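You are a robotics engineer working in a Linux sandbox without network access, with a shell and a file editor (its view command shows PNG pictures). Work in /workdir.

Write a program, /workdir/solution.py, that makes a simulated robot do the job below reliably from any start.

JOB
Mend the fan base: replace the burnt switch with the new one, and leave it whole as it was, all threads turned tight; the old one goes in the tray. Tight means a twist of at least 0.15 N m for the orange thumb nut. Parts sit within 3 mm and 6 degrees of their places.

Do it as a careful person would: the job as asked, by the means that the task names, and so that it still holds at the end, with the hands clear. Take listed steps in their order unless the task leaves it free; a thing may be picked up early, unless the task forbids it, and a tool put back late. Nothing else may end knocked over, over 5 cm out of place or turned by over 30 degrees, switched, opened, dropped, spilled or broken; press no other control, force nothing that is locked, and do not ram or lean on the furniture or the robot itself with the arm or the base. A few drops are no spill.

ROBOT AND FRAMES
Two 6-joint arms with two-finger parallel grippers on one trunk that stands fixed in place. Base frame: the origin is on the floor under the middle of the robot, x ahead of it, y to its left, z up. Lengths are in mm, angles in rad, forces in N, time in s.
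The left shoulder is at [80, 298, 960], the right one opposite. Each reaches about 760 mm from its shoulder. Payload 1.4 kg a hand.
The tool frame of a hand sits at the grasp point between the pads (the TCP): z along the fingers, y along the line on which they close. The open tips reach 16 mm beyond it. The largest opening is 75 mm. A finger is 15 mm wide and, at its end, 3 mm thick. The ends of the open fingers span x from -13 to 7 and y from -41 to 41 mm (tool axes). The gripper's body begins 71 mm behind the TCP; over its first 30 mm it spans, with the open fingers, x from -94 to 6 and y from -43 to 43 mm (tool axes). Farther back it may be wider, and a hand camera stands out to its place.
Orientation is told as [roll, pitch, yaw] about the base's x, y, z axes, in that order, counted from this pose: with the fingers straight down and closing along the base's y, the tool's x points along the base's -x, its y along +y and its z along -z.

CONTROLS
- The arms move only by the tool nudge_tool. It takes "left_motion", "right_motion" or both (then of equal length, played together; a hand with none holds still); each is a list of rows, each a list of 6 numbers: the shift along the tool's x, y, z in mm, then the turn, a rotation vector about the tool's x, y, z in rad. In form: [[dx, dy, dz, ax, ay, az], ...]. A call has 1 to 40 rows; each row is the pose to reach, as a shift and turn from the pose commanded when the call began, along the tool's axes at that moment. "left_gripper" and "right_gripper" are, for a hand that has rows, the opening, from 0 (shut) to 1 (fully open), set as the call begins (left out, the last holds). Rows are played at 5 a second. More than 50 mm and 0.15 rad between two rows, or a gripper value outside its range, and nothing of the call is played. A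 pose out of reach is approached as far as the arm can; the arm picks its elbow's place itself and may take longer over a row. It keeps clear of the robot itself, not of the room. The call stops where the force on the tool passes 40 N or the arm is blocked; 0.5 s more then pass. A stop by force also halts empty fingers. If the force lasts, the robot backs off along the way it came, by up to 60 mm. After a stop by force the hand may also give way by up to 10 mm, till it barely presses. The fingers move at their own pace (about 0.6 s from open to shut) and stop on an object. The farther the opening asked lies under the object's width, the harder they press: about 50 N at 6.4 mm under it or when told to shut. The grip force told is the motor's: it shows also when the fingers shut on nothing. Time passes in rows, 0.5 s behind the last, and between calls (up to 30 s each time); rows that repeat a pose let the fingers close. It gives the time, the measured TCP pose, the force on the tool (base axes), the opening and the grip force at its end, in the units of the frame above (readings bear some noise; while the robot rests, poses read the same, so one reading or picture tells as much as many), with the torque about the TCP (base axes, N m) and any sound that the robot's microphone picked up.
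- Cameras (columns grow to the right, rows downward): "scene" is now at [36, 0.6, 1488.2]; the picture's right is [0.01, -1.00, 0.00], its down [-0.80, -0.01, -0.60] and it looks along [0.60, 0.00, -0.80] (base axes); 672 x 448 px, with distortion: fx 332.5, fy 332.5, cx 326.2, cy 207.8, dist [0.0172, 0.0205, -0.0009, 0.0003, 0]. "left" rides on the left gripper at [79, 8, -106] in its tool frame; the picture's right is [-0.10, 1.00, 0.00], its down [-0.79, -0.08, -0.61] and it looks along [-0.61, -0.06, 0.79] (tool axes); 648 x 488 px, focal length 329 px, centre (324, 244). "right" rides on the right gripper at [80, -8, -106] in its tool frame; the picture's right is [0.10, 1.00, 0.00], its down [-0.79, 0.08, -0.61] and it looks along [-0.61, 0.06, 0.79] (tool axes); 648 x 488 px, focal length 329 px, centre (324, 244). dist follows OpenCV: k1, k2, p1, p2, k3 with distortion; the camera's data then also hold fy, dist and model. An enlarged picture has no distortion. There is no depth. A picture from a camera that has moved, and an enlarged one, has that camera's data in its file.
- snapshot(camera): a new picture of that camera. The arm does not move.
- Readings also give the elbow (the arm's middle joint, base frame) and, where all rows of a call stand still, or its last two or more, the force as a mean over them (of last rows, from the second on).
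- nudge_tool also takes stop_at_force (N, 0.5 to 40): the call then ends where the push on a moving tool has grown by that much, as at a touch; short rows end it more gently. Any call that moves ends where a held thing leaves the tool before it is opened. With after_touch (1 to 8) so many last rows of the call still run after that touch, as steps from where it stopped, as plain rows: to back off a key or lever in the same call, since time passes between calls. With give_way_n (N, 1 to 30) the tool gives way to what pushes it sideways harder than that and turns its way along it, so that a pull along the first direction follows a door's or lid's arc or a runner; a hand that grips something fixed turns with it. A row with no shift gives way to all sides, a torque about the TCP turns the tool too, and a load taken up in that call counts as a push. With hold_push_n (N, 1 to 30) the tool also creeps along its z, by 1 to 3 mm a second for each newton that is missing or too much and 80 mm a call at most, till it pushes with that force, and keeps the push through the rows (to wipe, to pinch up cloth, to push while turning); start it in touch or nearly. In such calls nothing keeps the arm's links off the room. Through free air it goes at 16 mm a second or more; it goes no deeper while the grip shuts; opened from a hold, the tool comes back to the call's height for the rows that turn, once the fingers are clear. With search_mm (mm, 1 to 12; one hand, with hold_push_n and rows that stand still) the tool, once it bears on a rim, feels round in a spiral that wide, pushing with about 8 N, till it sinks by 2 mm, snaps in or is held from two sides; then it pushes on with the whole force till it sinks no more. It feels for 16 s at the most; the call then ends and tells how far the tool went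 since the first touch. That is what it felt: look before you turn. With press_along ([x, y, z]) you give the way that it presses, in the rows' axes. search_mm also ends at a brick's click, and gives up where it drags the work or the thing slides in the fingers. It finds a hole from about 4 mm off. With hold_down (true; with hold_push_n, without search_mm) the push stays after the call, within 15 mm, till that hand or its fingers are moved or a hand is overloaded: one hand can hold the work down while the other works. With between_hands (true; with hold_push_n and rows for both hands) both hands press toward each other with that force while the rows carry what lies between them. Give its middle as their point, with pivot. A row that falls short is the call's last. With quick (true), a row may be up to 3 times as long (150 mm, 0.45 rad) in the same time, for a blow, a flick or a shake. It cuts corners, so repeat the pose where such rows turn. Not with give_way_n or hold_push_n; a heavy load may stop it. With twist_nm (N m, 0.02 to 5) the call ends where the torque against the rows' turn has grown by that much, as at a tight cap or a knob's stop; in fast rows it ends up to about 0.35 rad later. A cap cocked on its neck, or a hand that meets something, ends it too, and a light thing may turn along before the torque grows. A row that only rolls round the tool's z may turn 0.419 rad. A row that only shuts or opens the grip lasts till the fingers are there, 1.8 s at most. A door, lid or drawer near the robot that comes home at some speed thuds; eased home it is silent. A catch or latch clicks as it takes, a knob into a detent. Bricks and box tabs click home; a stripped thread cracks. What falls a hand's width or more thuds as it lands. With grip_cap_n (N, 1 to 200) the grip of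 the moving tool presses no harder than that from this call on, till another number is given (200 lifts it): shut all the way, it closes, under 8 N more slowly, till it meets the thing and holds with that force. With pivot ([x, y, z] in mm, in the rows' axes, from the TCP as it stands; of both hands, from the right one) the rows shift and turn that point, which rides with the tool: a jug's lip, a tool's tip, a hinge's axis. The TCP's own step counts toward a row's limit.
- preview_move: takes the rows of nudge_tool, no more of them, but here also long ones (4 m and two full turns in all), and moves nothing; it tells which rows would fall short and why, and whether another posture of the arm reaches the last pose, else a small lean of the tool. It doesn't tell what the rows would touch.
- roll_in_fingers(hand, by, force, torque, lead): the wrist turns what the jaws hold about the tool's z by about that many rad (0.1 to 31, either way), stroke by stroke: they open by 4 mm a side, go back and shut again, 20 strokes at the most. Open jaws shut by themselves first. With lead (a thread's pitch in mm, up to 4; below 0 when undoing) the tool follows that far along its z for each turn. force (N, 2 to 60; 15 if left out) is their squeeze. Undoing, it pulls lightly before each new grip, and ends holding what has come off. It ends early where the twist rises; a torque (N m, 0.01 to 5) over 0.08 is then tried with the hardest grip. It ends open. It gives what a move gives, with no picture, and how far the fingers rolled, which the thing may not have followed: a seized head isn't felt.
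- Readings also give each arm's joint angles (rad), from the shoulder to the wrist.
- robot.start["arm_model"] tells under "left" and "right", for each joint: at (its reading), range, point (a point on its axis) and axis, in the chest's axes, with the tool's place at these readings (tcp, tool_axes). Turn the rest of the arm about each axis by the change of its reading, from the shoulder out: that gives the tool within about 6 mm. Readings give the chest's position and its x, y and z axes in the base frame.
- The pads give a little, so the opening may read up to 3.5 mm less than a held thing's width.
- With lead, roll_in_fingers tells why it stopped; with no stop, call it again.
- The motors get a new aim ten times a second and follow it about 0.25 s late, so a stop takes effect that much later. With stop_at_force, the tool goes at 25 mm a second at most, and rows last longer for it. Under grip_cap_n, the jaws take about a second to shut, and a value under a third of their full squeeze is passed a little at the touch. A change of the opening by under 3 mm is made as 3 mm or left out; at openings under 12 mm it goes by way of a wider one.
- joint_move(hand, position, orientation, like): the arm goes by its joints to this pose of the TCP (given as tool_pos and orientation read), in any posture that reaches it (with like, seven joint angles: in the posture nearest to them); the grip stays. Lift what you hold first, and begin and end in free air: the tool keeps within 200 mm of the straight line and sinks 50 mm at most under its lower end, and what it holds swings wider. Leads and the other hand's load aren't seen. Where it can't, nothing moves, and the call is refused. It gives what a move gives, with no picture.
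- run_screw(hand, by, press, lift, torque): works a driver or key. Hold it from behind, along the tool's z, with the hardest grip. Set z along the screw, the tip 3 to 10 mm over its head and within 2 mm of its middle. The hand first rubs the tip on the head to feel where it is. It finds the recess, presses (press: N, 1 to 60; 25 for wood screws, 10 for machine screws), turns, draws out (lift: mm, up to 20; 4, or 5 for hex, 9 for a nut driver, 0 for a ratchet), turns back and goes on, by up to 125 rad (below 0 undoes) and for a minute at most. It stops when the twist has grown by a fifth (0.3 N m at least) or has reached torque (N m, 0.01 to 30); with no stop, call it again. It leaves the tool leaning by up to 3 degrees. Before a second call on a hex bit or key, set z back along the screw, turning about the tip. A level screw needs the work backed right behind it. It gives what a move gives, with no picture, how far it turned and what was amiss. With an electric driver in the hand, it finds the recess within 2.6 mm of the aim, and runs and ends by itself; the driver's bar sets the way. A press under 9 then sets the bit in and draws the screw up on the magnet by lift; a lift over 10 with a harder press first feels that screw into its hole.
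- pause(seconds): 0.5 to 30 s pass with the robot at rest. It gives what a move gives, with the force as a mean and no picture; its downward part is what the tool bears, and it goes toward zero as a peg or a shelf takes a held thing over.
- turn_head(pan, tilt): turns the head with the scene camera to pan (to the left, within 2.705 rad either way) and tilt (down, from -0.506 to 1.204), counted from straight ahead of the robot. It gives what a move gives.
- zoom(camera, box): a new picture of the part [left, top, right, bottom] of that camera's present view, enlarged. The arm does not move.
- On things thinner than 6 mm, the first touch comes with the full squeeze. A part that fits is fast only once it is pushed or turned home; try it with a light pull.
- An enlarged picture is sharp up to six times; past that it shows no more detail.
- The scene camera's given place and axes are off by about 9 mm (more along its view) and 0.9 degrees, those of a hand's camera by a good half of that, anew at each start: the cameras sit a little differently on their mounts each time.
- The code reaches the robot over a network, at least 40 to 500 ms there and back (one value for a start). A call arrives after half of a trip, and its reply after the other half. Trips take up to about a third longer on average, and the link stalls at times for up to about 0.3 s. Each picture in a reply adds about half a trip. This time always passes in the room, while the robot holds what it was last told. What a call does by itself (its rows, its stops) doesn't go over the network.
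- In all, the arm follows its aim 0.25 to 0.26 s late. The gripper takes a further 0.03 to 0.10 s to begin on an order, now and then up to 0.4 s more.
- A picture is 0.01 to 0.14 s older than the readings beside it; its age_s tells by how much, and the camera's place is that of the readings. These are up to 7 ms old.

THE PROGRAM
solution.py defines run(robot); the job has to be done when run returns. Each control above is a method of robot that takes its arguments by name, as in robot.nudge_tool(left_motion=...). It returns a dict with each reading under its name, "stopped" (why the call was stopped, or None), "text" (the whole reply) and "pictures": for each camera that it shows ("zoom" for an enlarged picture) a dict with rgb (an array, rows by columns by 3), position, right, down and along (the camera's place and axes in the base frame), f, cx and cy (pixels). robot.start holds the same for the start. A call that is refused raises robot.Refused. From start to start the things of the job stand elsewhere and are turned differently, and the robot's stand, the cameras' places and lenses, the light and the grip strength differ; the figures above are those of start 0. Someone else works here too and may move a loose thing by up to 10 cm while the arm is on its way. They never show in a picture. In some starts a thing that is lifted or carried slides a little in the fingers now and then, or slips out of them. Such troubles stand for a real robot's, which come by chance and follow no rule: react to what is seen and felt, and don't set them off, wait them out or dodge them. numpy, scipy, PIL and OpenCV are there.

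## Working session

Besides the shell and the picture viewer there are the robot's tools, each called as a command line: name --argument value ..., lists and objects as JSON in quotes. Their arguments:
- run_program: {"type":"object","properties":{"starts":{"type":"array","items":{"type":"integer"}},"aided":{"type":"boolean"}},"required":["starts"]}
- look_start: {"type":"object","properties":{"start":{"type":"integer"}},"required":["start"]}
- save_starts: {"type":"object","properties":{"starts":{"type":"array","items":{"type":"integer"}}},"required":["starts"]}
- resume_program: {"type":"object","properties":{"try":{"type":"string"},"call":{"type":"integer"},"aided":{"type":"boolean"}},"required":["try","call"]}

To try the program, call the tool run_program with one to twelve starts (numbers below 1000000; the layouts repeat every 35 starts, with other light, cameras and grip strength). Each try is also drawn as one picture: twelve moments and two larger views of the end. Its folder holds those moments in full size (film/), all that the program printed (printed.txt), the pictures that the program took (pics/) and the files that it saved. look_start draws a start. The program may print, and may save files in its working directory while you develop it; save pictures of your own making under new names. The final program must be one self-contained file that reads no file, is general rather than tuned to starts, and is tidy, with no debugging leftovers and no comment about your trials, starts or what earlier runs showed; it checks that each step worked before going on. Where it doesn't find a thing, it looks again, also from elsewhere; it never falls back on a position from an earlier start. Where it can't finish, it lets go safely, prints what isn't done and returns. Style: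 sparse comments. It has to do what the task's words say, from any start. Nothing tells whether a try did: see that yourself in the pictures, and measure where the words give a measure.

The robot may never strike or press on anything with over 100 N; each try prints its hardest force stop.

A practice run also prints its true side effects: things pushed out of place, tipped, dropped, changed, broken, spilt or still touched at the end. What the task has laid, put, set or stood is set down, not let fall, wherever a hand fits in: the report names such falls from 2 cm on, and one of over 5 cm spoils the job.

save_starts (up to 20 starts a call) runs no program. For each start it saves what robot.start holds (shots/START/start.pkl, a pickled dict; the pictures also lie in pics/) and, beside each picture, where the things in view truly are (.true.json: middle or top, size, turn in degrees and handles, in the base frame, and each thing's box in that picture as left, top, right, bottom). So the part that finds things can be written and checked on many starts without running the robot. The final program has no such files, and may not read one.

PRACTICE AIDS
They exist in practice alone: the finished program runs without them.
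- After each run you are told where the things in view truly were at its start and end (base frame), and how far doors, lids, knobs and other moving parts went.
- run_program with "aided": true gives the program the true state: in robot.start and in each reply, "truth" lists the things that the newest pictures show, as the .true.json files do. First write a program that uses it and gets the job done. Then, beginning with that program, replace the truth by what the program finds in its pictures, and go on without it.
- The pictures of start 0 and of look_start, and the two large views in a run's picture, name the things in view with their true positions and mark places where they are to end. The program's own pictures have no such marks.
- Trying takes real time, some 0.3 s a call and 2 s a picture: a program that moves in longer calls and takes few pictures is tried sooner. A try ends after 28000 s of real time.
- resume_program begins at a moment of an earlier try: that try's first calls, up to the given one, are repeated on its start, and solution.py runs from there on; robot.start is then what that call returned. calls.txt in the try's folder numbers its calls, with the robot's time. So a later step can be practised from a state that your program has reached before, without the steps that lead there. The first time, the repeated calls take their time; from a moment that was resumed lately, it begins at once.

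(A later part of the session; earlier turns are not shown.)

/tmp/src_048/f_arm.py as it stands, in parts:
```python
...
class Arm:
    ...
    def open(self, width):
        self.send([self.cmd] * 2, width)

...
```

run_program --starts '[208,0,1,2,3,4,5,6,7,8,9,10]' --aided true

```text
start 208: the program ran to its end; ended at 1496 s after 540 calls; force stops 0; side effects: fb battery on the floor; picture: runs/050_start208/film.png
truly, at the start (base frame, mm): black base cover middle [430.0, 150.0, 838.0], turned -90.0 degrees; new switch middle [260.0, -185.0, 748.0], turned 7.0 degrees; orange thumb nut middle [374.0, 218.0, 828.0], turned -90.0 degrees; orange thumb nut middle [486.0, 82.0, 828.0], turned -90.0 degrees; scrap top [410.0, -108.0, 744.0], turned 93.0 degrees; tray middle [410.0, -108.0, 754.0], turned 93.0 degrees; switch block middle [289.0, -124.0, 745.0], turned -90.0 degrees; leaflet middle [711.0, 199.0, 873.0], turned -80.0 degrees
truly, at the end (base frame, mm): battery carrier middle [266.0, 103.0, 747.0], turned -180.0 degrees; black base cover middle [417.0, 470.0, 762.0], turned 166.0 degrees; new switch middle [260.0, -185.0, 748.0], turned 7.0 degrees; orange thumb nut middle [340.0, 340.0, 748.0], turned -122.0 degrees; orange thumb nut middle [520.0, 355.0, 748.0], turned 59.0 degrees; burnt switch middle [430.0, 140.0, 784.0], turned -90.0 degrees; scrap top [410.0, -108.0, 744.0], turned 93.0 degrees; leaflet middle [711.0, 199.0, 873.0], turned -80.0 degrees; bulb housing middle [410.0, -698.0, 781.0], turned -65.0 degrees; bulb housing middle [410.0, -780.0, 781.0], turned -105.0 degrees; housing board middle [410.0, -780.0, 751.0], turned -90.0 degrees
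failed 4 540 Trouble(Trouble('the battery is not to be found')) [180, 190, 211, 222, 297, 358, 415, 475, 535]

start 0: the program ran to its end; ended at 851 s after 461 calls; force stops 0; side effects: fb shelf is still touched; picture: runs/050_start0/film.png
truly, at the start (base frame, mm): black base cover middle [530.0, 150.0, 838.0], turned -90.0 degrees; new switch middle [526.0, -195.0, 748.0], turned 176.0 degrees; orange thumb nut middle [474.0, 218.0, 828.0], turned -90.0 degrees; orange thumb nut middle [586.0, 82.0, 828.0], turned -90.0 degrees; scrap top [550.0, -104.0, 744.0], turned -175.0 degrees; switch block middle [420.0, -90.0, 745.0], turned -90.0 degrees; tray middle [550.0, -104.0, 754.0], turned -175.0 degrees
truly, at the end (base frame, mm): battery carrier middle [406.0, -220.0, 778.0], turned 120.0 degrees; slim battery middle [402.0, -221.0, 800.0], turned 119.0 degrees; black base cover middle [439.0, 458.0, 762.0], turned 150.0 degrees; new switch middle [526.0, -195.0, 748.0], turned 176.0 degrees; orange thumb nut middle [500.0, 302.0, 748.0], turned -114.0 degrees; burnt switch middle [530.0, 140.0, 784.0], turned -90.0 degrees; scrap top [550.0, -104.0, 744.0], turned -175.0 degrees; switch block middle [420.0, -90.0, 745.0], turned -90.0 degrees; tray middle [550.0, -104.0, 754.0], turned -175.0 degrees; bulb housing middle [510.0, -698.0, 781.0], turned -65.0 degrees; bulb housing middle [510.0, -780.0, 781.0], turned -105.0 degrees
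failed 4 458 Trouble(Trouble('the battery has slid in the fingers')) [250, 272, 297, 381, 391, 396, 406, 453]

start 1: the program ran to its end; ended at 724 s after 373 calls; force stops 0; side effects: none; picture: runs/050_start1/film.png
truly, at the start (base frame, mm): black base cover middle [480.0, 150.0, 838.0], turned -90.0 degrees; new switch middle [337.0, 51.0, 748.0], turned 20.0 degrees; orange thumb nut middle [424.0, 218.0, 828.0], turned -90.0 degrees; orange thumb nut middle [536.0, 82.0, 828.0], turned -90.0 degrees; scrap top [478.0, -82.0, 744.0], turned 70.0 degrees; switch block middle [370.0, -90.0, 745.0], turned -90.0 degrees; tray middle [478.0, -82.0, 754.0], turned 70.0 degrees
truly, at the end (base frame, mm): battery carrier middle [454.0, 362.0, 751.0], turned -148.0 degrees; slim battery middle [454.0, 362.0, 773.0], turned -148.0 degrees; black base cover middle [434.0, 456.0, 762.0], turned -112.0 degrees; new switch middle [337.0, 51.0, 748.0], turned 20.0 degrees; orange thumb nut middle [300.0, 329.0, 748.0], turned 155.0 degrees; orange thumb nut middle [570.0, 367.0, 748.0], turned -72.0 degrees; burnt switch middle [480.0, 140.0, 784.0], turned -90.0 degrees; scrap top [478.0, -82.0, 744.0], turned 70.0 degrees; bulb housing middle [460.0, -698.0, 781.0], turned -65.0 degrees; bulb housing middle [460.0, -780.0, 781.0], turned -105.0 degrees; housing board middle [460.0, -780.0, 751.0], turned -90.0 degrees
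done 373 troubles [294, 369]

start 2: the program ran to its end; ended at 828 s after 368 calls; force stops 0; side effects: none; picture: runs/050_start2/film.png
truly, at the start (base frame, mm): black base cover middle [480.0, 150.0, 838.0], turned -90.0 degrees; new switch middle [346.0, -177.0, 748.0], turned -168.0 degrees; orange thumb nut middle [424.0, 218.0, 828.0], turned -90.0 degrees; orange thumb nut middle [536.0, 82.0, 828.0], turned -90.0 degrees; scrap top [506.0, -118.0, 744.0], turned -169.0 degrees; switch block middle [370.0, -90.0, 745.0], turned -90.0 degrees; tray middle [506.0, -118.0, 754.0], turned -169.0 degrees
truly, at the end (base frame, mm): battery carrier middle [376.0, 563.0, 747.0], turned 0.0 degrees; slim battery middle [377.0, 563.0, 769.0], turned 0.0 degrees; black base cover middle [453.0, 386.0, 762.0], turned -89.0 degrees; new switch middle [346.0, -177.0, 748.0], turned -168.0 degrees; orange thumb nut middle [554.0, 380.0, 748.0], turned -71.0 degrees; orange thumb nut middle [328.0, 230.0, 748.0], turned -175.0 degrees; burnt switch middle [480.0, 140.0, 784.0], turned -90.0 degrees; scrap top [506.0, -118.0, 744.0], turned -169.0 degrees; bulb housing middle [460.0, -698.0, 781.0], turned -65.0 degrees; bulb housing middle [460.0, -780.0, 781.0], turned -105.0 degrees; housing board middle [460.0, -780.0, 751.0], turned -90.0 degrees
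done 368 troubles [271, 307]

start 3: the program ran to its end; ended at 723 s after 357 calls; force stops 0; side effects: none; picture: runs/050_start3/film.png
truly, at the start (base frame, mm): black base cover middle [480.0, 200.0, 838.0], turned -90.0 degrees; new switch middle [398.0, 57.0, 752.0], turned 0.0 degrees; orange thumb nut middle [424.0, 268.0, 828.0], turned -90.0 degrees; orange thumb nut middle [536.0, 132.0, 828.0], turned -90.0 degrees; scrap top [510.0, -36.0, 744.0], turned 153.0 degrees; switch block middle [370.0, -40.0, 745.0], turned -90.0 degrees; tray middle [510.0, -36.0, 754.0], turned 153.0 degrees
truly, at the end (base frame, mm): battery carrier middle [371.0, -179.0, 747.0], turned -45.0 degrees; slim battery middle [371.0, -178.0, 769.0], turned -45.0 degrees; black base cover middle [386.0, 511.0, 762.0], turned -149.0 degrees; new switch middle [398.0, 57.0, 752.0], turned 0.0 degrees; orange thumb nut middle [470.0, 379.0, 748.0], turned -95.0 degrees; orange thumb nut middle [562.0, 436.0, 748.0], turned -24.0 degrees; burnt switch middle [480.0, 190.0, 784.0], turned -90.0 degrees; scrap top [510.0, -36.0, 744.0], turned 153.0 degrees; bulb housing middle [460.0, -648.0, 781.0], turned -65.0 degrees; bulb housing middle [460.0, -730.0, 781.0], turned -105.0 degrees; housing board middle [460.0, -730.0, 751.0], turned -90.0 degrees; bulb housing middle [460.0, -812.0, 781.0], turned -50.0 degrees
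done 357 troubles [218, 294]

start 4: the program ran to its end; ended at 1196 s after 456 calls; force stops 0; side effects: none; picture: runs/050_start4/film.png
truly, at the start (base frame, mm): black base cover middle [380.0, 150.0, 838.0], turned -90.0 degrees; new switch middle [375.0, -29.0, 748.0], turned 51.0 degrees; orange thumb nut middle [324.0, 218.0, 828.0], turned -90.0 degrees; orange thumb nut middle [436.0, 82.0, 828.0], turned -90.0 degrees; scrap top [470.0, -150.0, 744.0], turned -90.0 degrees; tray middle [470.0, -150.0, 754.0], turned -90.0 degrees; switch block middle [270.0, -90.0, 745.0], turned -90.0 degrees; leaflet middle [617.0, 256.0, 873.0], turned -81.0 degrees
truly, at the end (base frame, mm): battery carrier middle [398.0, 354.0, 800.0], turned 88.0 degrees; slim battery middle [399.0, 375.0, 796.0], turned 88.0 degrees; black base cover middle [364.0, 430.0, 762.0], turned 89.0 degrees; new switch middle [375.0, -29.0, 748.0], turned 51.0 degrees; orange thumb nut middle [495.0, 507.0, 748.0], turned -35.0 degrees; orange thumb nut middle [358.0, -113.0, 748.0], turned -177.0 degrees; burnt switch middle [380.0, 140.0, 784.0], turned -90.0 degrees; scrap top [470.0, -150.0, 744.0], turned -90.0 degrees; leaflet middle [617.0, 256.0, 873.0], turned -81.0 degrees; bulb housing middle [360.0, -698.0, 781.0], turned -65.0 degrees; bulb housing middle [360.0, -780.0, 781.0], turned -105.0 degrees; housing board middle [360.0, -780.0, 751.0], turned -90.0 degrees
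failed 4 456 Trouble(Trouble('the battery is not to be found')) [195, 264, 310, 354, 406, 455]

start 5: the program ran to its end; ended at 667 s after 292 calls; force stops 3, the hardest at 65 N; side effects: none; picture: runs/050_start5/film.png
truly, at the start (base frame, mm): black base cover middle [410.0, -127.0, 838.0], turned -135.0 degrees; new switch middle [193.0, -272.0, 748.0], turned -147.0 degrees; orange thumb nut middle [419.0, -40.0, 828.0], turned -135.0 degrees; orange thumb nut middle [402.0, -215.0, 828.0], turned -135.0 degrees; scrap top [258.0, -323.0, 744.0], turned -128.0 degrees; tray middle [258.0, -323.0, 754.0], turned -128.0 degrees; switch block middle [163.0, -219.0, 745.0], turned -135.0 degrees; leaflet middle [589.0, -303.0, 873.0], turned -128.0 degrees
truly, at the end (base frame, mm): battery carrier middle [410.0, -127.0, 807.0], turned -135.0 degrees; slim battery middle [410.0, -127.0, 829.0], turned -135.0 degrees; black base cover middle [316.0, -280.0, 819.0], turned -135.0 degrees; new switch middle [193.0, -272.0, 748.0], turned -147.0 degrees; orange thumb nut middle [400.0, 75.0, 748.0], turned -94.0 degrees; scrap top [258.0, -323.0, 744.0], turned -128.0 degrees; tray middle [258.0, -323.0, 754.0], turned -128.0 degrees; switch block middle [163.0, -219.0, 745.0], turned -135.0 degrees; leaflet middle [589.0, -303.0, 873.0], turned -128.0 degrees
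failed 3 292 Trouble(Trouble('the right arm: stopped in row 7 (right hand): the force on the tool passed its limit at 51 N (the readings are from after the stop); the commanded pose is now the measured one')) [254, 262, 271, 281, 287]

start 6: the program ran to its end; ended at 666 s after 301 calls; force stops 1, the hardest at 40 N; side effects: none; picture: runs/050_start6/film.png
truly, at the start (base frame, mm): black base cover middle [530.0, 150.0, 838.0], turned -90.0 degrees; new switch middle [444.0, 3.0, 753.0], turned 110.0 degrees; orange thumb nut middle [474.0, 218.0, 828.0], turned -90.0 degrees; orange thumb nut middle [586.0, 82.0, 828.0], turned -90.0 degrees; scrap top [559.0, -83.0, 744.0], turned -94.0 degrees; switch block middle [420.0, -90.0, 745.0], turned -90.0 degrees; tray middle [559.0, -83.0, 754.0], turned -94.0 degrees
truly, at the end (base frame, mm): battery carrier middle [531.0, 150.0, 807.0], turned -90.0 degrees; slim battery middle [531.0, 150.0, 829.0], turned -90.0 degrees; black base cover middle [561.0, 314.0, 808.0], turned -90.0 degrees; new switch middle [444.0, 3.0, 753.0], turned 110.0 degrees; orange thumb nut middle [381.0, 234.0, 748.0], turned -30.0 degrees; scrap top [559.0, -83.0, 744.0], turned -94.0 degrees; leaflet middle [819.0, 127.0, 873.0], turned -80.0 degrees; bulb housing middle [510.0, -698.0, 781.0], turned -65.0 degrees; tray middle [559.0, -83.0, 754.0], turned -94.0 degrees; switch block middle [420.0, -90.0, 745.0], turned -90.0 degrees
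failed 3 301 Trouble(Trouble('the cover is not to be seen from the hand')) [229, 239, 254, 266, 289]

start 7: the program ran to its end; ended at 882 s after 498 calls; force stops 1, the hardest at 40 N; side effects: none; picture: runs/050_start7/film.png
truly, at the start (base frame, mm): black base cover middle [480.0, 150.0, 838.0], turned -90.0 degrees; orange thumb nut middle [424.0, 218.0, 828.0], turned -90.0 degrees; orange thumb nut middle [536.0, 82.0, 828.0], turned -90.0 degrees; scrap top [477.0, -85.0, 744.0], turned -106.0 degrees; switch block middle [370.0, -90.0, 745.0], turned -90.0 degrees; tray middle [477.0, -85.0, 754.0], turned -106.0 degrees
truly, at the end (base frame, mm): battery carrier middle [480.0, 149.0, 807.0], turned -90.0 degrees; slim battery middle [480.0, 149.0, 829.0], turned -90.0 degrees; black base cover middle [540.0, 339.0, 802.0], turned -91.0 degrees; orange thumb nut middle [382.0, 326.0, 748.0], turned -82.0 degrees; scrap top [477.0, -85.0, 744.0], turned -106.0 degrees; leaflet middle [780.0, 98.0, 873.0], turned -74.0 degrees; bulb housing middle [460.0, -698.0, 781.0], turned -65.0 degrees; tray middle [477.0, -85.0, 754.0], turned -106.0 degrees; bulb housing middle [460.0, -780.0, 781.0], turned -105.0 degrees; switch block middle [370.0, -90.0, 745.0], turned -90.0 degrees; housing board middle [460.0, -780.0, 751.0], turned -90.0 degrees
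failed 3 498 Trouble(Trouble('the left arm: stopped in row 2 (left hand): the force on the tool passed its limit at 40 N (the readings are from after the stop); the commanded pose is now the measured one')) [178, 364, 406, 416, 449, 478, 493]

start 8: the program ran to its end; ended at 729 s after 355 calls; force stops 0; side effects: none; picture: runs/050_start8/film.png
truly, at the start (base frame, mm): black base cover middle [530.0, 150.0, 838.0], turned -90.0 degrees; new switch middle [336.0, 164.0, 748.0], turned 180.0 degrees; orange thumb nut middle [474.0, 218.0, 828.0], turned -90.0 degrees; orange thumb nut middle [586.0, 82.0, 828.0], turned -90.0 degrees; scrap top [606.0, -67.0, 744.0], turned -54.0 degrees; switch block middle [420.0, -90.0, 745.0], turned -90.0 degrees; tray middle [606.0, -67.0, 754.0], turned -54.0 degrees
truly, at the end (base frame, mm): battery carrier middle [540.0, 352.0, 750.0], turned -86.0 degrees; slim battery middle [541.0, 352.0, 772.0], turned -87.0 degrees; black base cover middle [438.0, 418.0, 762.0], turned 166.0 degrees; new switch middle [336.0, 164.0, 748.0], turned 180.0 degrees; orange thumb nut middle [573.0, 434.0, 748.0], turned 35.0 degrees; orange thumb nut middle [490.0, -34.0, 748.0], turned -98.0 degrees; burnt switch middle [530.0, 140.0, 784.0], turned -90.0 degrees; scrap top [606.0, -67.0, 744.0], turned -54.0 degrees; bulb housing middle [510.0, -698.0, 781.0], turned -65.0 degrees; bulb housing middle [510.0, -780.0, 781.0], turned -105.0 degrees
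done 355 troubles [272, 347]

start 9: the program ran to its end; ended at 792 s after 362 calls; force stops 0; side effects: none; picture: runs/050_start9/film.png
truly, at the start (base frame, mm): black base cover middle [480.0, 200.0, 838.0], turned -90.0 degrees; new switch middle [339.0, 192.0, 748.0], turned 132.0 degrees; orange thumb nut middle [424.0, 268.0, 828.0], turned -90.0 degrees; orange thumb nut middle [536.0, 132.0, 828.0], turned -90.0 degrees; scrap top [570.0, -100.0, 744.0], turned -90.0 degrees; tray middle [570.0, -100.0, 754.0], turned -90.0 degrees; switch block middle [370.0, -40.0, 745.0], turned -90.0 degrees
truly, at the end (base frame, mm): battery carrier middle [412.0, -181.0, 747.0], turned -59.0 degrees; slim battery middle [412.0, -182.0, 769.0], turned -59.0 degrees; black base cover middle [382.0, 475.0, 762.0], turned -149.0 degrees; new switch middle [339.0, 192.0, 748.0], turned 132.0 degrees; orange thumb nut middle [464.0, 381.0, 748.0], turned -170.0 degrees; orange thumb nut middle [458.0, -5.0, 748.0], turned -120.0 degrees; burnt switch middle [480.0, 190.0, 784.0], turned -90.0 degrees; scrap top [570.0, -100.0, 744.0], turned -90.0 degrees; bulb housing middle [460.0, -648.0, 781.0], turned -65.0 degrees; bulb housing middle [460.0, -730.0, 781.0], turned -105.0 degrees; housing board middle [460.0, -730.0, 751.0], turned -90.0 degrees; bulb housing middle [460.0, -812.0, 781.0], turned -50.0 degrees
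done 362 troubles [238, 310]

start 10: the program ran to its end; ended at 761 s after 414 calls; force stops 1, the hardest at 50 N; side effects: none; picture: runs/050_start10/film.png
truly, at the start (base frame, mm): black base cover middle [530.0, 100.0, 838.0], turned -90.0 degrees; new switch middle [340.0, 9.0, 748.0], turned 88.0 degrees; orange thumb nut middle [474.0, 168.0, 828.0], turned -90.0 degrees; orange thumb nut middle [586.0, 32.0, 828.0], turned -90.0 degrees; scrap top [539.0, -139.0, 744.0], turned -134.0 degrees; switch block middle [420.0, -140.0, 745.0], turned -90.0 degrees; tray middle [539.0, -139.0, 754.0], turned -134.0 degrees
truly, at the end (base frame, mm): battery carrier middle [531.0, 99.0, 807.0], turned -90.0 degrees; slim battery middle [532.0, 98.0, 829.0], turned -90.0 degrees; black base cover middle [627.0, 395.0, 771.0], turned -101.0 degrees; new switch middle [340.0, 9.0, 748.0], turned 88.0 degrees; orange thumb nut middle [404.0, 265.0, 748.0], turned -121.0 degrees; orange thumb nut middle [584.0, 312.0, 748.0], turned -86.0 degrees; scrap top [539.0, -139.0, 744.0], turned -134.0 degrees; tray middle [539.0, -139.0, 754.0], turned -134.0 degrees; switch block middle [420.0, -140.0, 745.0], turned -90.0 degrees; leaflet middle [785.0, -25.0, 873.0], turned -97.0 degrees; bulb housing middle [510.0, -748.0, 781.0], turned -65.0 degrees
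failed 4 414 Trouble(Trouble('the left hand has met something on its way down')) [275, 289, 298, 328, 339, 360, 383, 406]
```

```bash
cd /workdir && cp /tmp/solution_final_049.py solution.py && cat dev/lg.sh dev/ev.sh; for s in 5 6 7; do echo "== $s"; grep -A400 LETGO runs/050_start$s/log.txt | grep -E "LETGO|TROUBLE|recognise|search|PLAN|LOCATED|sight cover|REGISTER|PLACE|measure|TIGHT" | cut -c1-190 | head -42; done
```

```text
#!/bin/sh
# lg.sh run from to  : log lines by call number
awk -v a=$2 -v b=$3 '{n=$1+0; if(n>0)c=n; if(c>=a&&c<=b)print}' runs/$1/log.txt | sed -e "s/; the commanded pose is now the measured one//; s/  */ /g; s/\[ /[/g; s/ \]/]/g; s/{'grip_cap_n': \([0-9]*\)}/cap\1/" | cut -c1-${4:-170}
#!/bin/sh
# ev.sh run [from] [to]: events only
sh /workdir/dev/lg.sh $1 ${2:-0} ${3:-99999} 400 | grep "=====\|TROUBLE\|PLAN\|PLACE\|SEAT\|ENTER\|TIGHT\|STARTED\|recognise\|search\|stopped" | sed -e 's/ thumb nut//; s/.* [lr] n[0-9]* .*stopped.: .\(.*\)/  & /; s/lag.*stopped.: /ST /' | cut -c1-${4:-125}
== 5
252 LETGO cover [  26.1 -151.7  139.7] tilt 1.4 yaw -5.8
 254 TROUBLE let go for the test
 257 search cover 0.5 
 260 REGISTER 0.6704331450094162 356 [-0.1 -4.6  3. ]
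 260 search cover 0.55 [  55.8 -170.4    3.9] tilt 0.0 yaw -2.8
 260 PLAN cover from [  55.8 -170.4    4. ] tilt 0.0 yaw -2.8 right width 37 59 roll 0 lean 30 cost 5.16 
 261 618 r n22 g59 [  63.3 -205.9  112.9] lag [-19.8 -31.   27. ] [ -1.6   5.6 -11.5] F [-0.8  0.2  5. ] M [0.09 0.11 0.07] w 59.0  {'stopped': 'stopped in row 19 (right hand): the force on 
 262 TROUBLE the right arm: stopped in row 19 (right hand): the force on the tool passed its limit at 56 N (the readings are from after the stop); the commanded pose is now the measured one
 267 PLAN cover from [  55.8 -170.4    4. ] tilt 0.0 yaw -2.8 right width 37 59 roll 0 lean 10 cost 5.8 
 270   sight cover 0.22 29 change [-16.9   3.8  -1.4] [0.06 0.49 6.64]
 271 search cover 0.5 
 271 TROUBLE the cover is not to be seen from the hand
 276 search cover 0.5 
 279 REGISTER 0.6986817325800376 371 [-1.2 -0.7  1.7]
 279 search cover 0.56 [  55.7 -170.2    3.6] tilt 0.0 yaw -4.0
 279 PLAN cover from [  55.7 -170.2    4. ] tilt 0.0 yaw -4.0 right width 37 59 roll 0 lean 30 cost 6.52 
 280 651 r n22 g59 [  60.6 -212.   111.5] lag [-17.8 -26.5  25.6] [ -1.3   5.6 -10.5] F [-0.5 -2.   5.1] M [0.13 0.11 0.01] w 59.2  {'stopped': 'stopped in row 19 (right hand): the force on 
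 281 TROUBLE the right arm: stopped in row 19 (right hand): the force on the tool passed its limit at 65 N (the readings are from after the stop); the commanded pose is now the measured one
 285 PLAN cover from [  55.7 -170.2    4. ] tilt 0.0 yaw -4.0 right width 37 59 roll 6 lean 40 cost 6.59 
 286 660 r n10 g59 [  56.1 -199.   111.1] lag [-21.5 -19.8  27. ] [-6.2  8.9 -9.3] F [-0.3 -1.7  5.7] M [0.2  0.14 0.11] w 59.2  {'stopped': 'stopped in row 7 (right hand): the force on the 
 287 TROUBLE the right arm: stopped in row 7 (right hand): the force on the tool passed its limit at 51 N (the readings are from after the stop); the commanded pose is now the measured one
<run_path>.Trouble: the right arm: stopped in row 7 (right hand): the force on the tool passed its limit at 51 N (the readings are from after the stop); the commanded pose is now the measure
== 6
227 LETGO cover [-38.5 106.8 136.9] tilt 0.4 yaw -16.5
 229 TROUBLE let go for the test
 232 search cover 0.5 
 235 REGISTER 0.6192307692307693 322 [-1.4  1.1  0.2]
 235 search cover 0.54 [-50.5 175.4   4.4] tilt 0.0 yaw -84.1
 235 PLAN cover from [-50.5 175.4   4. ] tilt 0.0 yaw -84.1 left width 37 59 roll 0 lean 40 cost 3.41 
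 238   sight cover 0.1 13 change [-7.4 -7.8 -4.3] [-0.19  0.61  1.71]
 239 search cover 0.5 
 239 TROUBLE the cover is not to be seen from the hand
 249 search cover 0.5 
 252 REGISTER 0.6423076923076924 334 [-1.  -1.7  0.5]
 252 search cover 0.52 [-66.1 174.8   3.3] tilt 0.0 yaw -83.8
 252 PLAN cover from [-66.1 174.8   4. ] tilt 0.0 yaw -83.8 left width 37 59 roll -7 lean 30 cost 3.62 
 253 607 l n24 g59 [-47.4 198.2 111.8] lag [17.6 21.8 27.6] [ 3.1 -5.2  3.7] F [1.5 0.6 2.1] M [-0.02 -0.07  0.04] w 58.4  {'stopped': 'stopped in row 23 (left hand): the force on the tool p
 254 TROUBLE the left arm: stopped in row 23 (left hand): the force on the tool passed its limit at 40 N (the readings are from after the stop); the commanded pose is now the measured one
 259 PLAN cover from [-66.1 174.8   4. ] tilt 0.0 yaw -83.8 left width 37 59 roll 0 lean 20 cost 3.64 
 262   sight cover 0.3 32 change [-1.4 11.8  3.9] [ 0.21 -0.53  6.84]
 262 LOCATED cover [-65.5 167.    4. ] tilt 0.0 yaw -90.5
 262 PLAN cover from [-65.5 167.    4. ] tilt 0.0 yaw -90.5 left width 37 59 roll -6 lean 40 cost 3.83 
 265   sight cover 0.24 18 change [-2.7 -6.5 -1.8] [-0.18  0.38 -1.11]
 266 search cover 0.5 
 266 TROUBLE the cover is not to be seen from the hand
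 282 search cover 0.5 
 285 REGISTER 0.6019230769230769 313 [-0.2 -0.4  0.1]
 285 search cover 0.62 [  1.9 171.3   3.2] tilt 0.0 yaw -173.8
 285 PLAN cover from [  1.9 171.3   4. ] tilt 0.0 yaw -173.8 left width 37 59 roll 0 lean 40 cost 2.46 
 288   sight cover 0.36 38 change [ 2.9  2.5 -0.1] [ 0.01 -0.12  2.97]
 289 search cover 0.5 
 289 TROUBLE the cover is not to be seen from the hand
== 7
404 LETGO cover [-21.4 119.  137.4] tilt 1.0 yaw 14.8
 406 TROUBLE let go for the test
 409 search cover 0.5 
 412 REGISTER 0.7724665391969407 404 [-0.4 -4.8 -0.6]
 412 search cover 0.58 [-39.9 170.9   3.8] tilt 0.0 yaw 10.3
 412 PLAN cover from [-39.9 170.9   4. ] tilt 0.0 yaw 10.3 left width 37 59 roll 0 lean 0 cost 1.65 
 415   sight cover 0.11 16 change [-5.7 -3.2 -1.4] [-0.06  0.27  2.03]
 416 search cover 0.5 
 416 TROUBLE the cover is not to be seen from the hand
 424 search cover 0.5 
 427 REGISTER 0.7705544933078394 403 [-0.1  0.9  0.9]
 427 search cover 0.51 [ -1.2 181.1   3.6] tilt 0.0 yaw -83.7
 427 PLAN cover from [ -1.2 181.1   4. ] tilt 0.0 yaw -83.7 left width 37 59 roll 0 lean 40 cost 4.23 
 430   sight cover 0.34 48 change [ 1.4 16.   2.3] [-0.02 -0.46  6.76]
 430 LOCATED cover [ -3.2 166.6   4. ] tilt 0.0 yaw -90.1
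 430 PLAN cover from [ -3.2 166.6   4. ] tilt 0.0 yaw -90.1 left width 37 53 roll -5 lean 50 cost 8.41 stops
 433   sight cover 0.3 33 change [-0.8 -1.5  0.2] [-0.03  0.03  0.33]
 433 LOCATED cover [ -2.7 167.6   4. ] tilt 0.0 yaw -90.4
 447   sight cover 0.35 37 change [-0.8  8.3 -0.5] [ 0.4  -0.05  1.2 ]
 447 LOCATED cover [ -2.4 164.7   4. ] tilt 0.0 yaw -91.0
 449 TROUBLE the left hand has met something on its way down
 457 PLAN cover from [ -2.4 164.7   4. ] tilt 0.0 yaw -91.0 left width 37 53 roll -4 lean 60 cost 17.31 stops
 460   sight cover 0.4 42 change [-6.2 -6.  -2.7] [-0.1   0.45 -0.35]
 460 LOCATED cover [  1.6 169.4   4. ] tilt 0.0 yaw -90.8
 474   sight cover 0.38 37 change [-2.7  4.2  0.6] [ 0.31 -0.07  0.99]
 474 LOCATED cover [  3.1 167.3   4. ] tilt 0.0 yaw -91.4
 478 TROUBLE the left hand has met something on its way down
 488 PLAN cover from [  3.1 167.3   4. ] tilt 0.0 yaw -91.4 left width 37 53 roll -8 lean 0 cost 10.26 stops
 491   sight cover 0.39 42 change [-3.5  0.9 -0.9] [-0.21  0.13 -1.44]
 491 LOCATED cover [  6.3 166.4   4. ] tilt 0.0 yaw -90.0
 492 875 l n2  [  2.8 167.2  84.5] lag [-4.4 -1.  10.7] [-0.9  1.  -0.6] F [ 1.7  0.7 -1.1] M [ 0.   -0.05  0.02] w 53.1  {'stopped': 'stopped in row 2 (left hand): the force on the tool pas
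 493 TROUBLE the left arm: stopped in row 2 (left hand): the force on the tool passed its limit at 40 N (the readings are from after the stop); the commanded pose is now the measured one
<run_path>.Trouble: the left arm: stopped in row 2 (left hand): the force on the tool passed its limit at 40 N (the readings are from after the stop); the commanded pose is now the measured 
```

```bash
cd /workdir && grep -h "search cover\|search battery" runs/04[4-8]_start*/log.txt runs/03*_start*/log.txt 2>/dev/null | awk '{print $3,$4,(NF>4?"Y":"N")}' | sort | uniq -c | sort -k2,2 -k3,3n | awk '{printf "%s:%s%s(%s) ",$2,$3,$4,$1}'; echo; for s in 208 0 4 10; do echo "== $s"; grep -A900 LETGO runs/050_start$s/log.txt | grep -E "LETGO|TROUBLE|recognise|search|PLAN|LOCATED|sight cover|sight batt|PLACE|measure|TIGHT" | sed -e 's/  */ /g; s/\[ /[/g' | cut -c1-150 | awk '!/recognise.* 0.0 0.0/' | head -36; done
```

```text
battery:0.5N(3) battery:0.52Y(1) battery:0.53Y(1) battery:0.58Y(1) battery:0.67Y(1) cover:0.5N(3) cover:0.71Y(1) cover:0.84Y(1) cover:0.95Y(1) cover:1.05Y(1) 
== 208
178 LETGO cover [-4.6 167.1 137.1] tilt 0.7 yaw 23.9
 180 TROUBLE let go for the test
 183 search cover 0.5 
 186 search cover 0.62 [16. 225. 3.4] tilt 0.0 yaw 25.5
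 186 PLAN cover from [16. 225. 4.] tilt 0.0 yaw 25.5 left width 37 59 roll 0 lean 0 cost 1.58 
 189 sight cover 0.25 43 change [-4.8 6.2 -0.1] [0.09 0.11 -6.26]
 190 search cover 0.5 
 190 TROUBLE the cover is not to be seen from the hand
 196 search cover 0.5 
 199 search cover 0.64 [15.8 224. 3.7] tilt 0.0 yaw 25.9
 199 PLAN cover from [15.8 224. 4. ] tilt 0.0 yaw 25.9 left width 37 59 roll 0 lean 10 cost 1.69 
 202 sight cover 0.3 57 change [1.8 -0.2 -0.1] [-0.07 -0. -4.26]
 202 LOCATED cover [14.1 224.5 4. ] tilt 0.0 yaw 30.1
 208 sight cover 0.29 52 change [-0.3 0.4 -0.8] [-0.02 0.14 -1.27]
 208 LOCATED cover [14.1 223.8 4. ] tilt 0.0 yaw 31.4
 211 TROUBLE the left hand has met something on its way down
 218 PLAN cover from [14.1 223.8 4. ] tilt 0.0 yaw 31.4 left width 37 59 roll 0 lean -20 cost 1.73 
 221 sight cover 0.29 53 change [5.8 -9.1 -3.5] [-0.42 0.38 -2.27]
 222 search cover 0.5 
 222 TROUBLE the cover is not to be seen from the hand
 227 search cover 0.5 
 230 search cover 0.95 [27.8 245.4 6. ] tilt 0.0 yaw 33.9
 230 PLAN cover from [27.8 245.4 4. ] tilt 0.0 yaw 33.9 left width 37 59 roll 0 lean 10 cost 1.73 
 233 sight cover 0.31 62 change [6.8 -2. -2.7] [-0.25 0.56 -2.2 ]
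 233 LOCATED cover [20.1 246.9 4. ] tilt 0.0 yaw 36.1
 233 PLAN cover from [20.1 246.9 4. ] tilt 0.0 yaw 36.1 left width 37 59 roll 0 lean 10 cost 1.78 
 236 sight cover 0.32 57 change [-1.6 4.1 -1.1] [0.04 -0.01 1.82]
 236 LOCATED cover [21. 243.3 4. ] tilt 0.0 yaw 34.4
 242 sight cover 0.33 61 change [2.1 -0.3 -0.6] [-0.03 -0.04 0.17]
 242 LOCATED cover [19.7 243.5 4. ] tilt 0.0 yaw 34.2
 253 measure cover 0.77 121 change [-2.2 -0. -3.8] [-0.2 5.2 1.2] TRUE [23. 246. 83.] t5 err [-3. -0.6 -3.2]
 253 PLACE cover [-10.4 317.7 4. ] tilt 0.0 yaw -105.2 True
 256 measure cover 0.73 117 change [-0.7 0.1 3.3] [0.3 -1.1 -0.3] TRUE [-12. 318. 50.] t1 err [2.3 -1.8 -1. ]
 271 sight cover 0.79 147 change [0.4 -1. 0.4] [0.09 -0.37 -0.15]
 271 LOCATED cover [-10.3 319.3 4. ] tilt 0.0 yaw -104.5
 271 PLAN battery from [0. 0. 63.] tilt 0.0 yaw 0.0 left width 30.6 52.6 roll 0 lean 0 cost 3.36 
== 0
248 LETGO cover [-33.8 114.3 135.5] tilt 0.3 yaw -55.1
 250 TROUBLE let go for the test
 253 search cover 0.5 
 256 search cover 0.5 
 257 recognise cover 0.81 0.75 [-58.1 172.4 41.6] tilt 29.0 yaw 93.7 TRUE [-62. 181. 61.] t29 err [3.3 0.4 -3.2]
 257 PLAN cover from [-58.1 172.4 41.6] tilt 29.0 yaw -86.3 left width 37 59 roll -21 lean 0 cost 3.58 stops
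 260 sight cover 0.7 117 change [1.8 2.1 -2.9] [-0.15 -0.24 0.03]
 260 LOCATED cover [-60.3 170.5 44.4] tilt 28.8 yaw -86.2
 268 sight cover 0.71 97 change [-0.2 0.3 0.3] [0.15 0.04 -0.01]
 268 LOCATED cover [-60. 170.2 44.2] tilt 29.0 yaw -86.2
 272 TROUBLE the left hand has met something on its way down
 285 PLAN cover from [-60. 170.2 44.2] tilt 29.0 yaw -86.2 left width 37 59 roll -21 lean 17 cost 3.7 stops
 288 sight cover 0.78 125 change [0.2 -0.4 0. ] [0.11 0.1 0.03]
 288 LOCATED cover [-60.1 170.4 44.2] tilt 29.1 yaw -86.3
 294 sight cover 0.75 118 change [0.1 -0. -0.1] [-0.01 -0.01 0.02]
 294 LOCATED cover [-60.2 170.4 44.2] tilt 29.1 yaw -86.3
 297 TROUBLE the left hand has met something on its way down
 306 PLAN cover from [-60.2 170.4 44.2] tilt 29.1 yaw -86.3 left width 37 59 roll -22 lean 34 cost 4.1 stops
 309 sight cover 0.79 124 change [1.7 0. -0.3] [-0.09 0.31 -0.18]
 309 LOCATED cover [-61.4 170.5 44.5] tilt 29.0 yaw -86.2
 315 sight cover 0.79 125 change [0.8 -0.1 -0.2] [0.08 -0.04 -0.16]
 315 LOCATED cover [-62. 170.5 44.8] tilt 29.1 yaw -86.1
 336 measure cover 0.56 125 change [-14. -0.1 9.3] [2.1 2.4 0. ] TRUE [-57. 181. 117.] t25 err [3.9 -0.6 0.2]
 336 PLACE cover [-89.3 306.2 4. ] tilt 0.0 yaw -120.6 True
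 339 measure cover 0.71 149 change [1.4 0.1 -1.2] [0.2 -0.2 0.2] TRUE [-98. 308. 44.] t1 err [1.6 -2.4 0.1]
 354 sight cover 0.82 165 change [0.6 0.4 0.6] [-0.03 -0.02 -0.25]
 354 LOCATED cover [-88.6 305.4 4. ] tilt 0.0 yaw -120.3
 354 PLAN battery from [0. 0. 63.] tilt 0.0 yaw 0.0 left width 30.6 52.6 roll 0 lean 10 cost 2.88 
 378 measure battery 0.62 175 change [0.2 0.2 0.4] [0.8 0. 0.1] TRUE [0. 0. 98.] t0 err [-0. -0.2 21.9]
 378 PLACE battery [-172.9 -28.9 3. ] tilt 0.0 yaw -0.6 True
379 LETGO battery [-69.1 -31.5 98.6] tilt 0.9 yaw -0.9
 381 TROUBLE let go for the test
 387 search battery 0.5 
 390 search battery 0.5 
 391 recognise battery 0.65 0.59 [-59.4 -2.6 76. ] tilt 31.9 yaw 151.7 TRUE [-57. -6. 77.] t34 err [10.2 6.7 19.9]
 391 PLAN battery from [-59.4 -2.6 76. ] tilt 31.9 yaw -28.3 left width 30.6 52.6 roll -15 lean -6 cost 5.39 stops
== 4
193 LETGO cover [-13.3 169.6 110.9] tilt 0.5 yaw 108.7
 195 TROUBLE let go for the test
 198 search cover 0.67 [-13.3 219.9 7.3] tilt 0.0 yaw 108.1
 198 PLAN cover from [-13.3 219.9 4. ] tilt 0.0 yaw 108.1 left width 37 59 roll 0 lean 0 cost 1.74 
 201 sight cover 0.4 74 change [-4.5 -3.1 0.3] [0.2 0.02 -0.05]
 201 LOCATED cover [-9. 222.9 4. ] tilt 0.0 yaw 108.2
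 207 sight cover 0.41 73 change [-1. -0.7 0.4] [0.3 -0.07 -0.08]
 207 LOCATED cover [-8.1 223.4 4. ] tilt 0.0 yaw 108.3
 220 measure cover 0.41 63 change [-0.4 0.1 -1. ] [-0.4 0.7 -0.1] TRUE [-11. 220. 81.] t4 err [6.8 2.3 -4.3]
 220 PLACE cover [-18.3 280.7 4. ] tilt 0.0 yaw 179.7 True
 223 measure cover 0.55 94 change [6.5 0.1 -5.1] [2.3 0.9 -0.6] TRUE [-19. 270. 50.] t3 err [-0.5 2.3 0.3]
 239 sight cover 0.9 178 change [-0.8 1.1 -1.6] [-0.6 -0.17 0.67]
 239 LOCATED cover [-18.2 279.6 4. ] tilt 0.0 yaw 179.1
 239 PLAN battery from [0. 0. 63.] tilt 0.0 yaw 0.0 left width 30.6 52.6 roll 0 lean 0 cost 3.04 
 261 measure battery 0.66 179 change [-1. 0.1 0.2] [0.4 0.1 -0.3] TRUE [1. 0. 101.] t0 err [-0.2 0.6 21.3]
 261 PLACE battery [-1.4 440.6 3. ] tilt 0.0 yaw -105.3 True
262 LETGO battery [0.2 96.3 110.5] tilt 0.4 yaw -22.3
 264 TROUBLE let go for the test
 267 search battery 0.5 
 270 search battery 0.5 
 271 recognise battery 0.4 0.2 
 272 recognise battery 0.45 0.18 
 273 recognise battery 0.1 0.14 
 275 search battery 0.5 
 277 search battery 0.5 
 279 search battery 0.5 
 285 search battery 0.5 
 288 search battery 0.5 
 290 search battery 0.5 
 292 search battery 0.5 
 294 search battery 0.5 
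 297 search battery 0.5 
 299 search battery 0.5 
 302 search battery 0.5 
 304 search battery 0.5 
 306 search battery 0.5 
== 10
273 LETGO cover [-3.6 174. 110.2] tilt 1.2 yaw -0.1
 275 TROUBLE let go for the test
 278 search cover 0.5 
 281 search cover 0.59 [11.7 182.5 3.9] tilt 0.0 yaw -86.7
 281 PLAN cover from [11.7 182.5 4. ] tilt 0.0 yaw -86.7 left width 37 59 roll -8 lean 10 cost 4.36 
 284 sight cover 0.33 42 change [-0.8 11.7 2.2] [0.26 0.14 3.4 ]
 284 LOCATED cover [9.7 172.1 4. ] tilt 0.0 yaw -89.9
 284 PLAN cover from [9.7 172.1 4. ] tilt 0.0 yaw -89.9 left width 37 53 roll -8 lean 10 cost 6.87 stops
 287 sight cover 0.3 36 change [-4. 2.3 0.2] [0.01 0.06 -0.01]
 287 LOCATED cover [13.2 170.1 4. ] tilt 0.0 yaw -89.9
 288 614 l n2 [14.5 195.1 120.4] lag [1.4 23.8 47.4] [3.3 -2. 0.8] F [0.7 3.1 17.2] M [-0.48 0.16 -0.03] w 53.0 {'stopped': 'stopped in row 2 (left ha
 289 TROUBLE the left arm: stopped in row 2 (left hand): the force on the tool passed its limit at 50 N (the readings are from after the stop); the co
 294 PLAN cover from [13.2 170.1 4. ] tilt 0.0 yaw -89.9 left width 37 53 roll -6 lean 40 cost 8.8 stops
 297 sight cover 0.32 37 change [5.6 2.9 3.3] [0.1 -0.56 0.84]
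 298 search cover 0.5 
 298 TROUBLE the cover is not to be seen from the hand
 304 search cover 0.5 
 307 search cover 0.9 [103.1 294.8 4.8] tilt 0.0 yaw -8.9
 307 PLAN battery from [0. 0. 63.] tilt 0.0 yaw 0.0 left width 30.6 52.6 roll 0 lean 10 cost 1.69 
 328 TROUBLE the left hand has met something on its way down
 337 PLAN battery from [0. 0. 63.] tilt 0.0 yaw 0.0 left width 30.6 52.6 roll 0 lean 30 cost 2.45 
 339 TROUBLE the battery is not to be seen from the hand
 343 PLAN battery from [0. 0. 63.] tilt 0.0 yaw 0.0 left width 30.6 52.6 roll 0 lean 10 cost 3.19 
 360 TROUBLE the left hand has met something on its way down
 369 PLAN battery from [0. 0. 63.] tilt 0.0 yaw 0.0 left width 30.6 52.6 roll 0 lean -10 cost 3.55 
 383 TROUBLE the left hand has met something on its way down
 391 PLAN battery from [0. 0. 63.] tilt 0.0 yaw 0.0 left width 30.6 52.6 roll 0 lean 30 cost 3.95 
 406 TROUBLE the left hand has met something on its way down
```

```bash
cd /workdir && python - <<'P'
from PIL import Image
ims=[Image.open(f'runs/050_start{s}/film.png').crop((20,600,620,1000)) for s in (208,0,4,10)]
W=Image.new('RGB',(1200,800))
for k,i in enumerate(ims): W.paste(i,(600*(k%2),400*(k//2)))
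W.save('/tmp/e.png')
P
```

```text
(no output)
```

View /tmp/e.png

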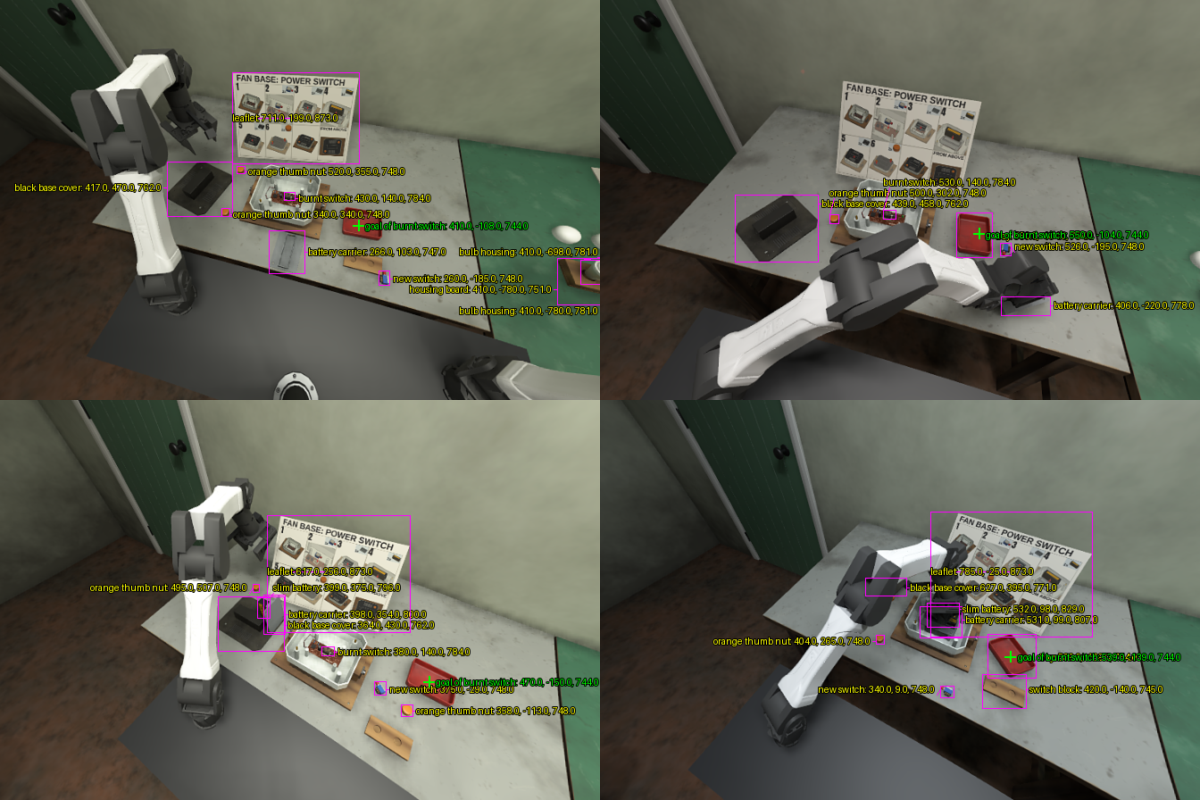

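```bash
cd /workdir && sed -n '/def steer/,$p' src/f_arm.py; grep -h "TROUBLE" runs/04[4-8]_start*/log.txt | sed 's/^ *[0-9]* //' | cut -c1-90 | sed 's/[0-9]\+/N/g' | sort | uniq -c | sort -rn | head -30
```

```text
    def steer(self, T, gains):
        self.trim = np.clip(self.trim + np.multiply(gains, self.miss(T)), -MOST_TRIM, MOST_TRIM)

    def creep(self, T):
        """Goes down to a pose past things that stand close, and gives up at a touch."""
        for P in between(self.pose, T, 6, 0.03):
            self.follow([P])
            if self.miss(P)[2] < -10 or self.force[2] > 16:
                raise Trouble(f'the {self.hand} hand has met something on its way down')
            self.steer(P, [0.6, 0.6, 0, 0, 0, 0])

    def settle(self, T, near=0.7, top=9.):
        """Comes down to a pose in steps, so that the joints' friction acts one way, and steers by the readings."""
        for limit in (2 * near, np.inf):
            for k, height in enumerate([*np.linspace(top, 0, max(4, int(top / 6))), 0, 0]):
                self.follow([raised(T, height)], rest=int(k == 0))
                miss = self.miss(T)
                if self.force[2] > 9 and -5 < miss[2] < -1 and np.linalg.norm(miss[:2]) < 2.5:
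                    # Something bears the hand just short of the pose.
                    self.trim[2] += self.force[2] / STIFFNESS
                    self.follow([raised(T, height)])
                    return
                if self.force[2] > 16:
                    raise Trouble(f'the {self.hand} hand has met something on its way down')
                off, askew = np.abs(miss[:3]).max(), np.linalg.norm(miss[3:]) > DEG
                if height == 0 and off < near and not askew:
                    return
                self.steer(raised(T, height), 0.7 * np.array([1, 1, k > 0 and (height > 0 or miss[2] < 0)] + [askew] * 3))
            if off < limit:
                return
            top = 9.

    def sink(self, T, depth, push, step=2.):
        """Goes down from T in steps until the upward force reaches push or something snaps; gives the pose then aimed at."""
        for down in np.arange(step, depth + step, step):
            height = self.pose[2, 3]
            self.follow([raised(T, -down)])
            if self.force[2] > push or 'snap' in self.heard:
                break
            if self.pose[2, 3] < height - step / 3:
                self.steer(T, [0.5, 0.5, 0, 0, 0, 0])
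        return raised(T, -down)

    def feel_in(self):
        """Feels round under a light push until what is held drops over the peg that it bears on."""
        self.take(self.robot.nudge_tool(**self.rows([self.cmd] * 4), hold_push_n=6, search_mm=4, press_along=(-self.pose[2, :3]).tolist()))
        trace('felt', self.reply.get(f'the {self.hand} tool went since the first touch'), self.reply['stopped'])  # DEV
        self.resync()
        self.aim = self.pose

    def pull(self, force):
        """Draws upward with no more than that force; gives whether the hand came up."""
        command, height = self.cmd, self.pose[2, 3]
        for up in np.arange(5, 24 + force / 1.5, 3):
            self.send([raised(command, up)])
            if self.force[2] < -force or np.linalg.norm(self.force) > 35:
                break
            if self.pose[2, 3] > height + 6 and self.force[2] > -8:
                return True
        self.send([command])
        return False

    def relax(self):
        """Gives way until hardly any force is left."""
        stiffness = STIFFNESS
        for _ in range(7):
            force = self.force
            self.send([shift(*force / max(stiffness, np.linalg.norm(force) / 5)) @ self.cmd])
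            if np.linalg.norm(self.force) < 4.5 or stiffness > 4 * STIFFNESS:
                return
            stiffness *= 2 if force @ self.force < 0 else 1

    def picture(self, box=None):
        if box is None:
            view = View(self.robot.snapshot(camera=self.hand)['pictures'][self.hand], self.frame)
        else:
            view = View(self.robot.zoom(camera=self.hand, box=box)['pictures']['zoom'], self.frame)
        self.reading = view.reading = view.told @ inv(TOLD_MOUNT[self.hand])
        view.cam = self.pose @ self.mount
        view.hand = placed(hand_solids(self.width), inv(self.mount))
        return view

    def close_up(self, P, margin):
        """An enlarged picture of some points in the room."""
        frame = copy.copy(self.frame)
        frame.cam = self.pose @ self.mount
        return self.picture(frame.box(P, margin))

    def calibrate(self, view):
        self.frame = view
        for _ in range(3):
            mount, share = find_mount(view, self.hand, self.width)
            trace('mount', self, mount, share)  # DEV
            if share > 0.5:
                self.mount = mount
                return True
            view = self.picture()
        return False

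    def amend(self, by):
        """Takes in that the hand is truly that far from where it was thought to be."""
        self.error[6:] += by
        self.doubt[6:, 6:] += np.outer(by, by)

    def sight(self, view, shape, place, blockers, loose=np.zeros((6, 6)), good=convincing):
        """Corrects the arm's error by a thing in the view, whose place is known but for the covariance loose.

        Gives where the thing then is, or None if it is not seen."""
        doubt = self.doubt.copy()
        if self.fixed_at is not None:
            d, a = gap(self.fixed_at, view.reading)
            doubt += np.diag(np.square([.003] * 6 + [0.7] * 3)) * (0.2 + min(d / 100 + a, 3.))
        tool = self.true_of(view.reading)
        q = solve_arm(self.hand, view.reading) + self.error[:6]
        J = -adjoint(inv(place) @ tool) @ np.c_[jacobian(self.hand, q), np.r_[tool[:3, :3].T, np.zeros((3, 3))]]
        own, back = J @ doubt @ J.T, inv(tool @ self.mount)
        fit = track(view, shape, back @ place, own + loose, placed(blockers, back))
        trace('sight', self, view, fit, back @ place, shape)  # DEV
        if not good(fit):
            return None
        place = place @ twist(loose @ np.linalg.solve(own + loose, untwist(inv(back @ place) @ fit.T)))
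        for _ in range(3):
            seen = self.true_of(view.reading) @ self.mount @ fit.T
            self.error += doubt @ J.T @ np.linalg.solve(own, untwist(inv(place) @ seen))
        noise = np.linalg.inv(fit.info + 1e-9 * np.eye(6)) + loose + 1e-3 * own
        self.doubt = np.linalg.inv(np.linalg.inv(doubt) + J.T @ np.linalg.solve(noise, J))
        self.fixed_at = view.reading
        view.cam = self.true_of(view.reading) @ self.mount
        return place
      6 TROUBLE the far thumb nut does not go into its seat
      4 TROUBLE the left hand has met something on its way down
      4 TROUBLE the far thumb nut is not to be seen from the hand
      3 TROUBLE the near thumb nut is not to be seen from the hand
      2 TROUBLE the right arm: stopped in row N (right hand): the force on the tool passed its lim
      2 TROUBLE the left arm: stopped in row N (left hand): the force on the tool passed its limi
      2 TROUBLE the far thumb nut did not meet the table where expected
      1 TROUBLE the right arm: stopped in row N (right hand): the held thing left the tool; the co
      1 TROUBLE the right arm: stopped in row N (right hand): the held thing left the tool; the c
      1 TROUBLE the left arm: stopped in row N (left hand): the held thing left the tool; the comm
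      1 TROUBLE the left arm: stopped in row N (left hand): the held thing left the tool; the com
      1 TROUBLE the left arm: stopped in row N (left hand): the arm was blocked (hand on the robo
      1 TROUBLE the fingers missed the new switch
      1 TROUBLE the fingers missed the burnt switch
      1 TROUBLE the cover is not to be seen from the hand
      1 TROUBLE the cover has slid in the fingers
      1 TROUBLE the burnt switch has slid in the fingers
```

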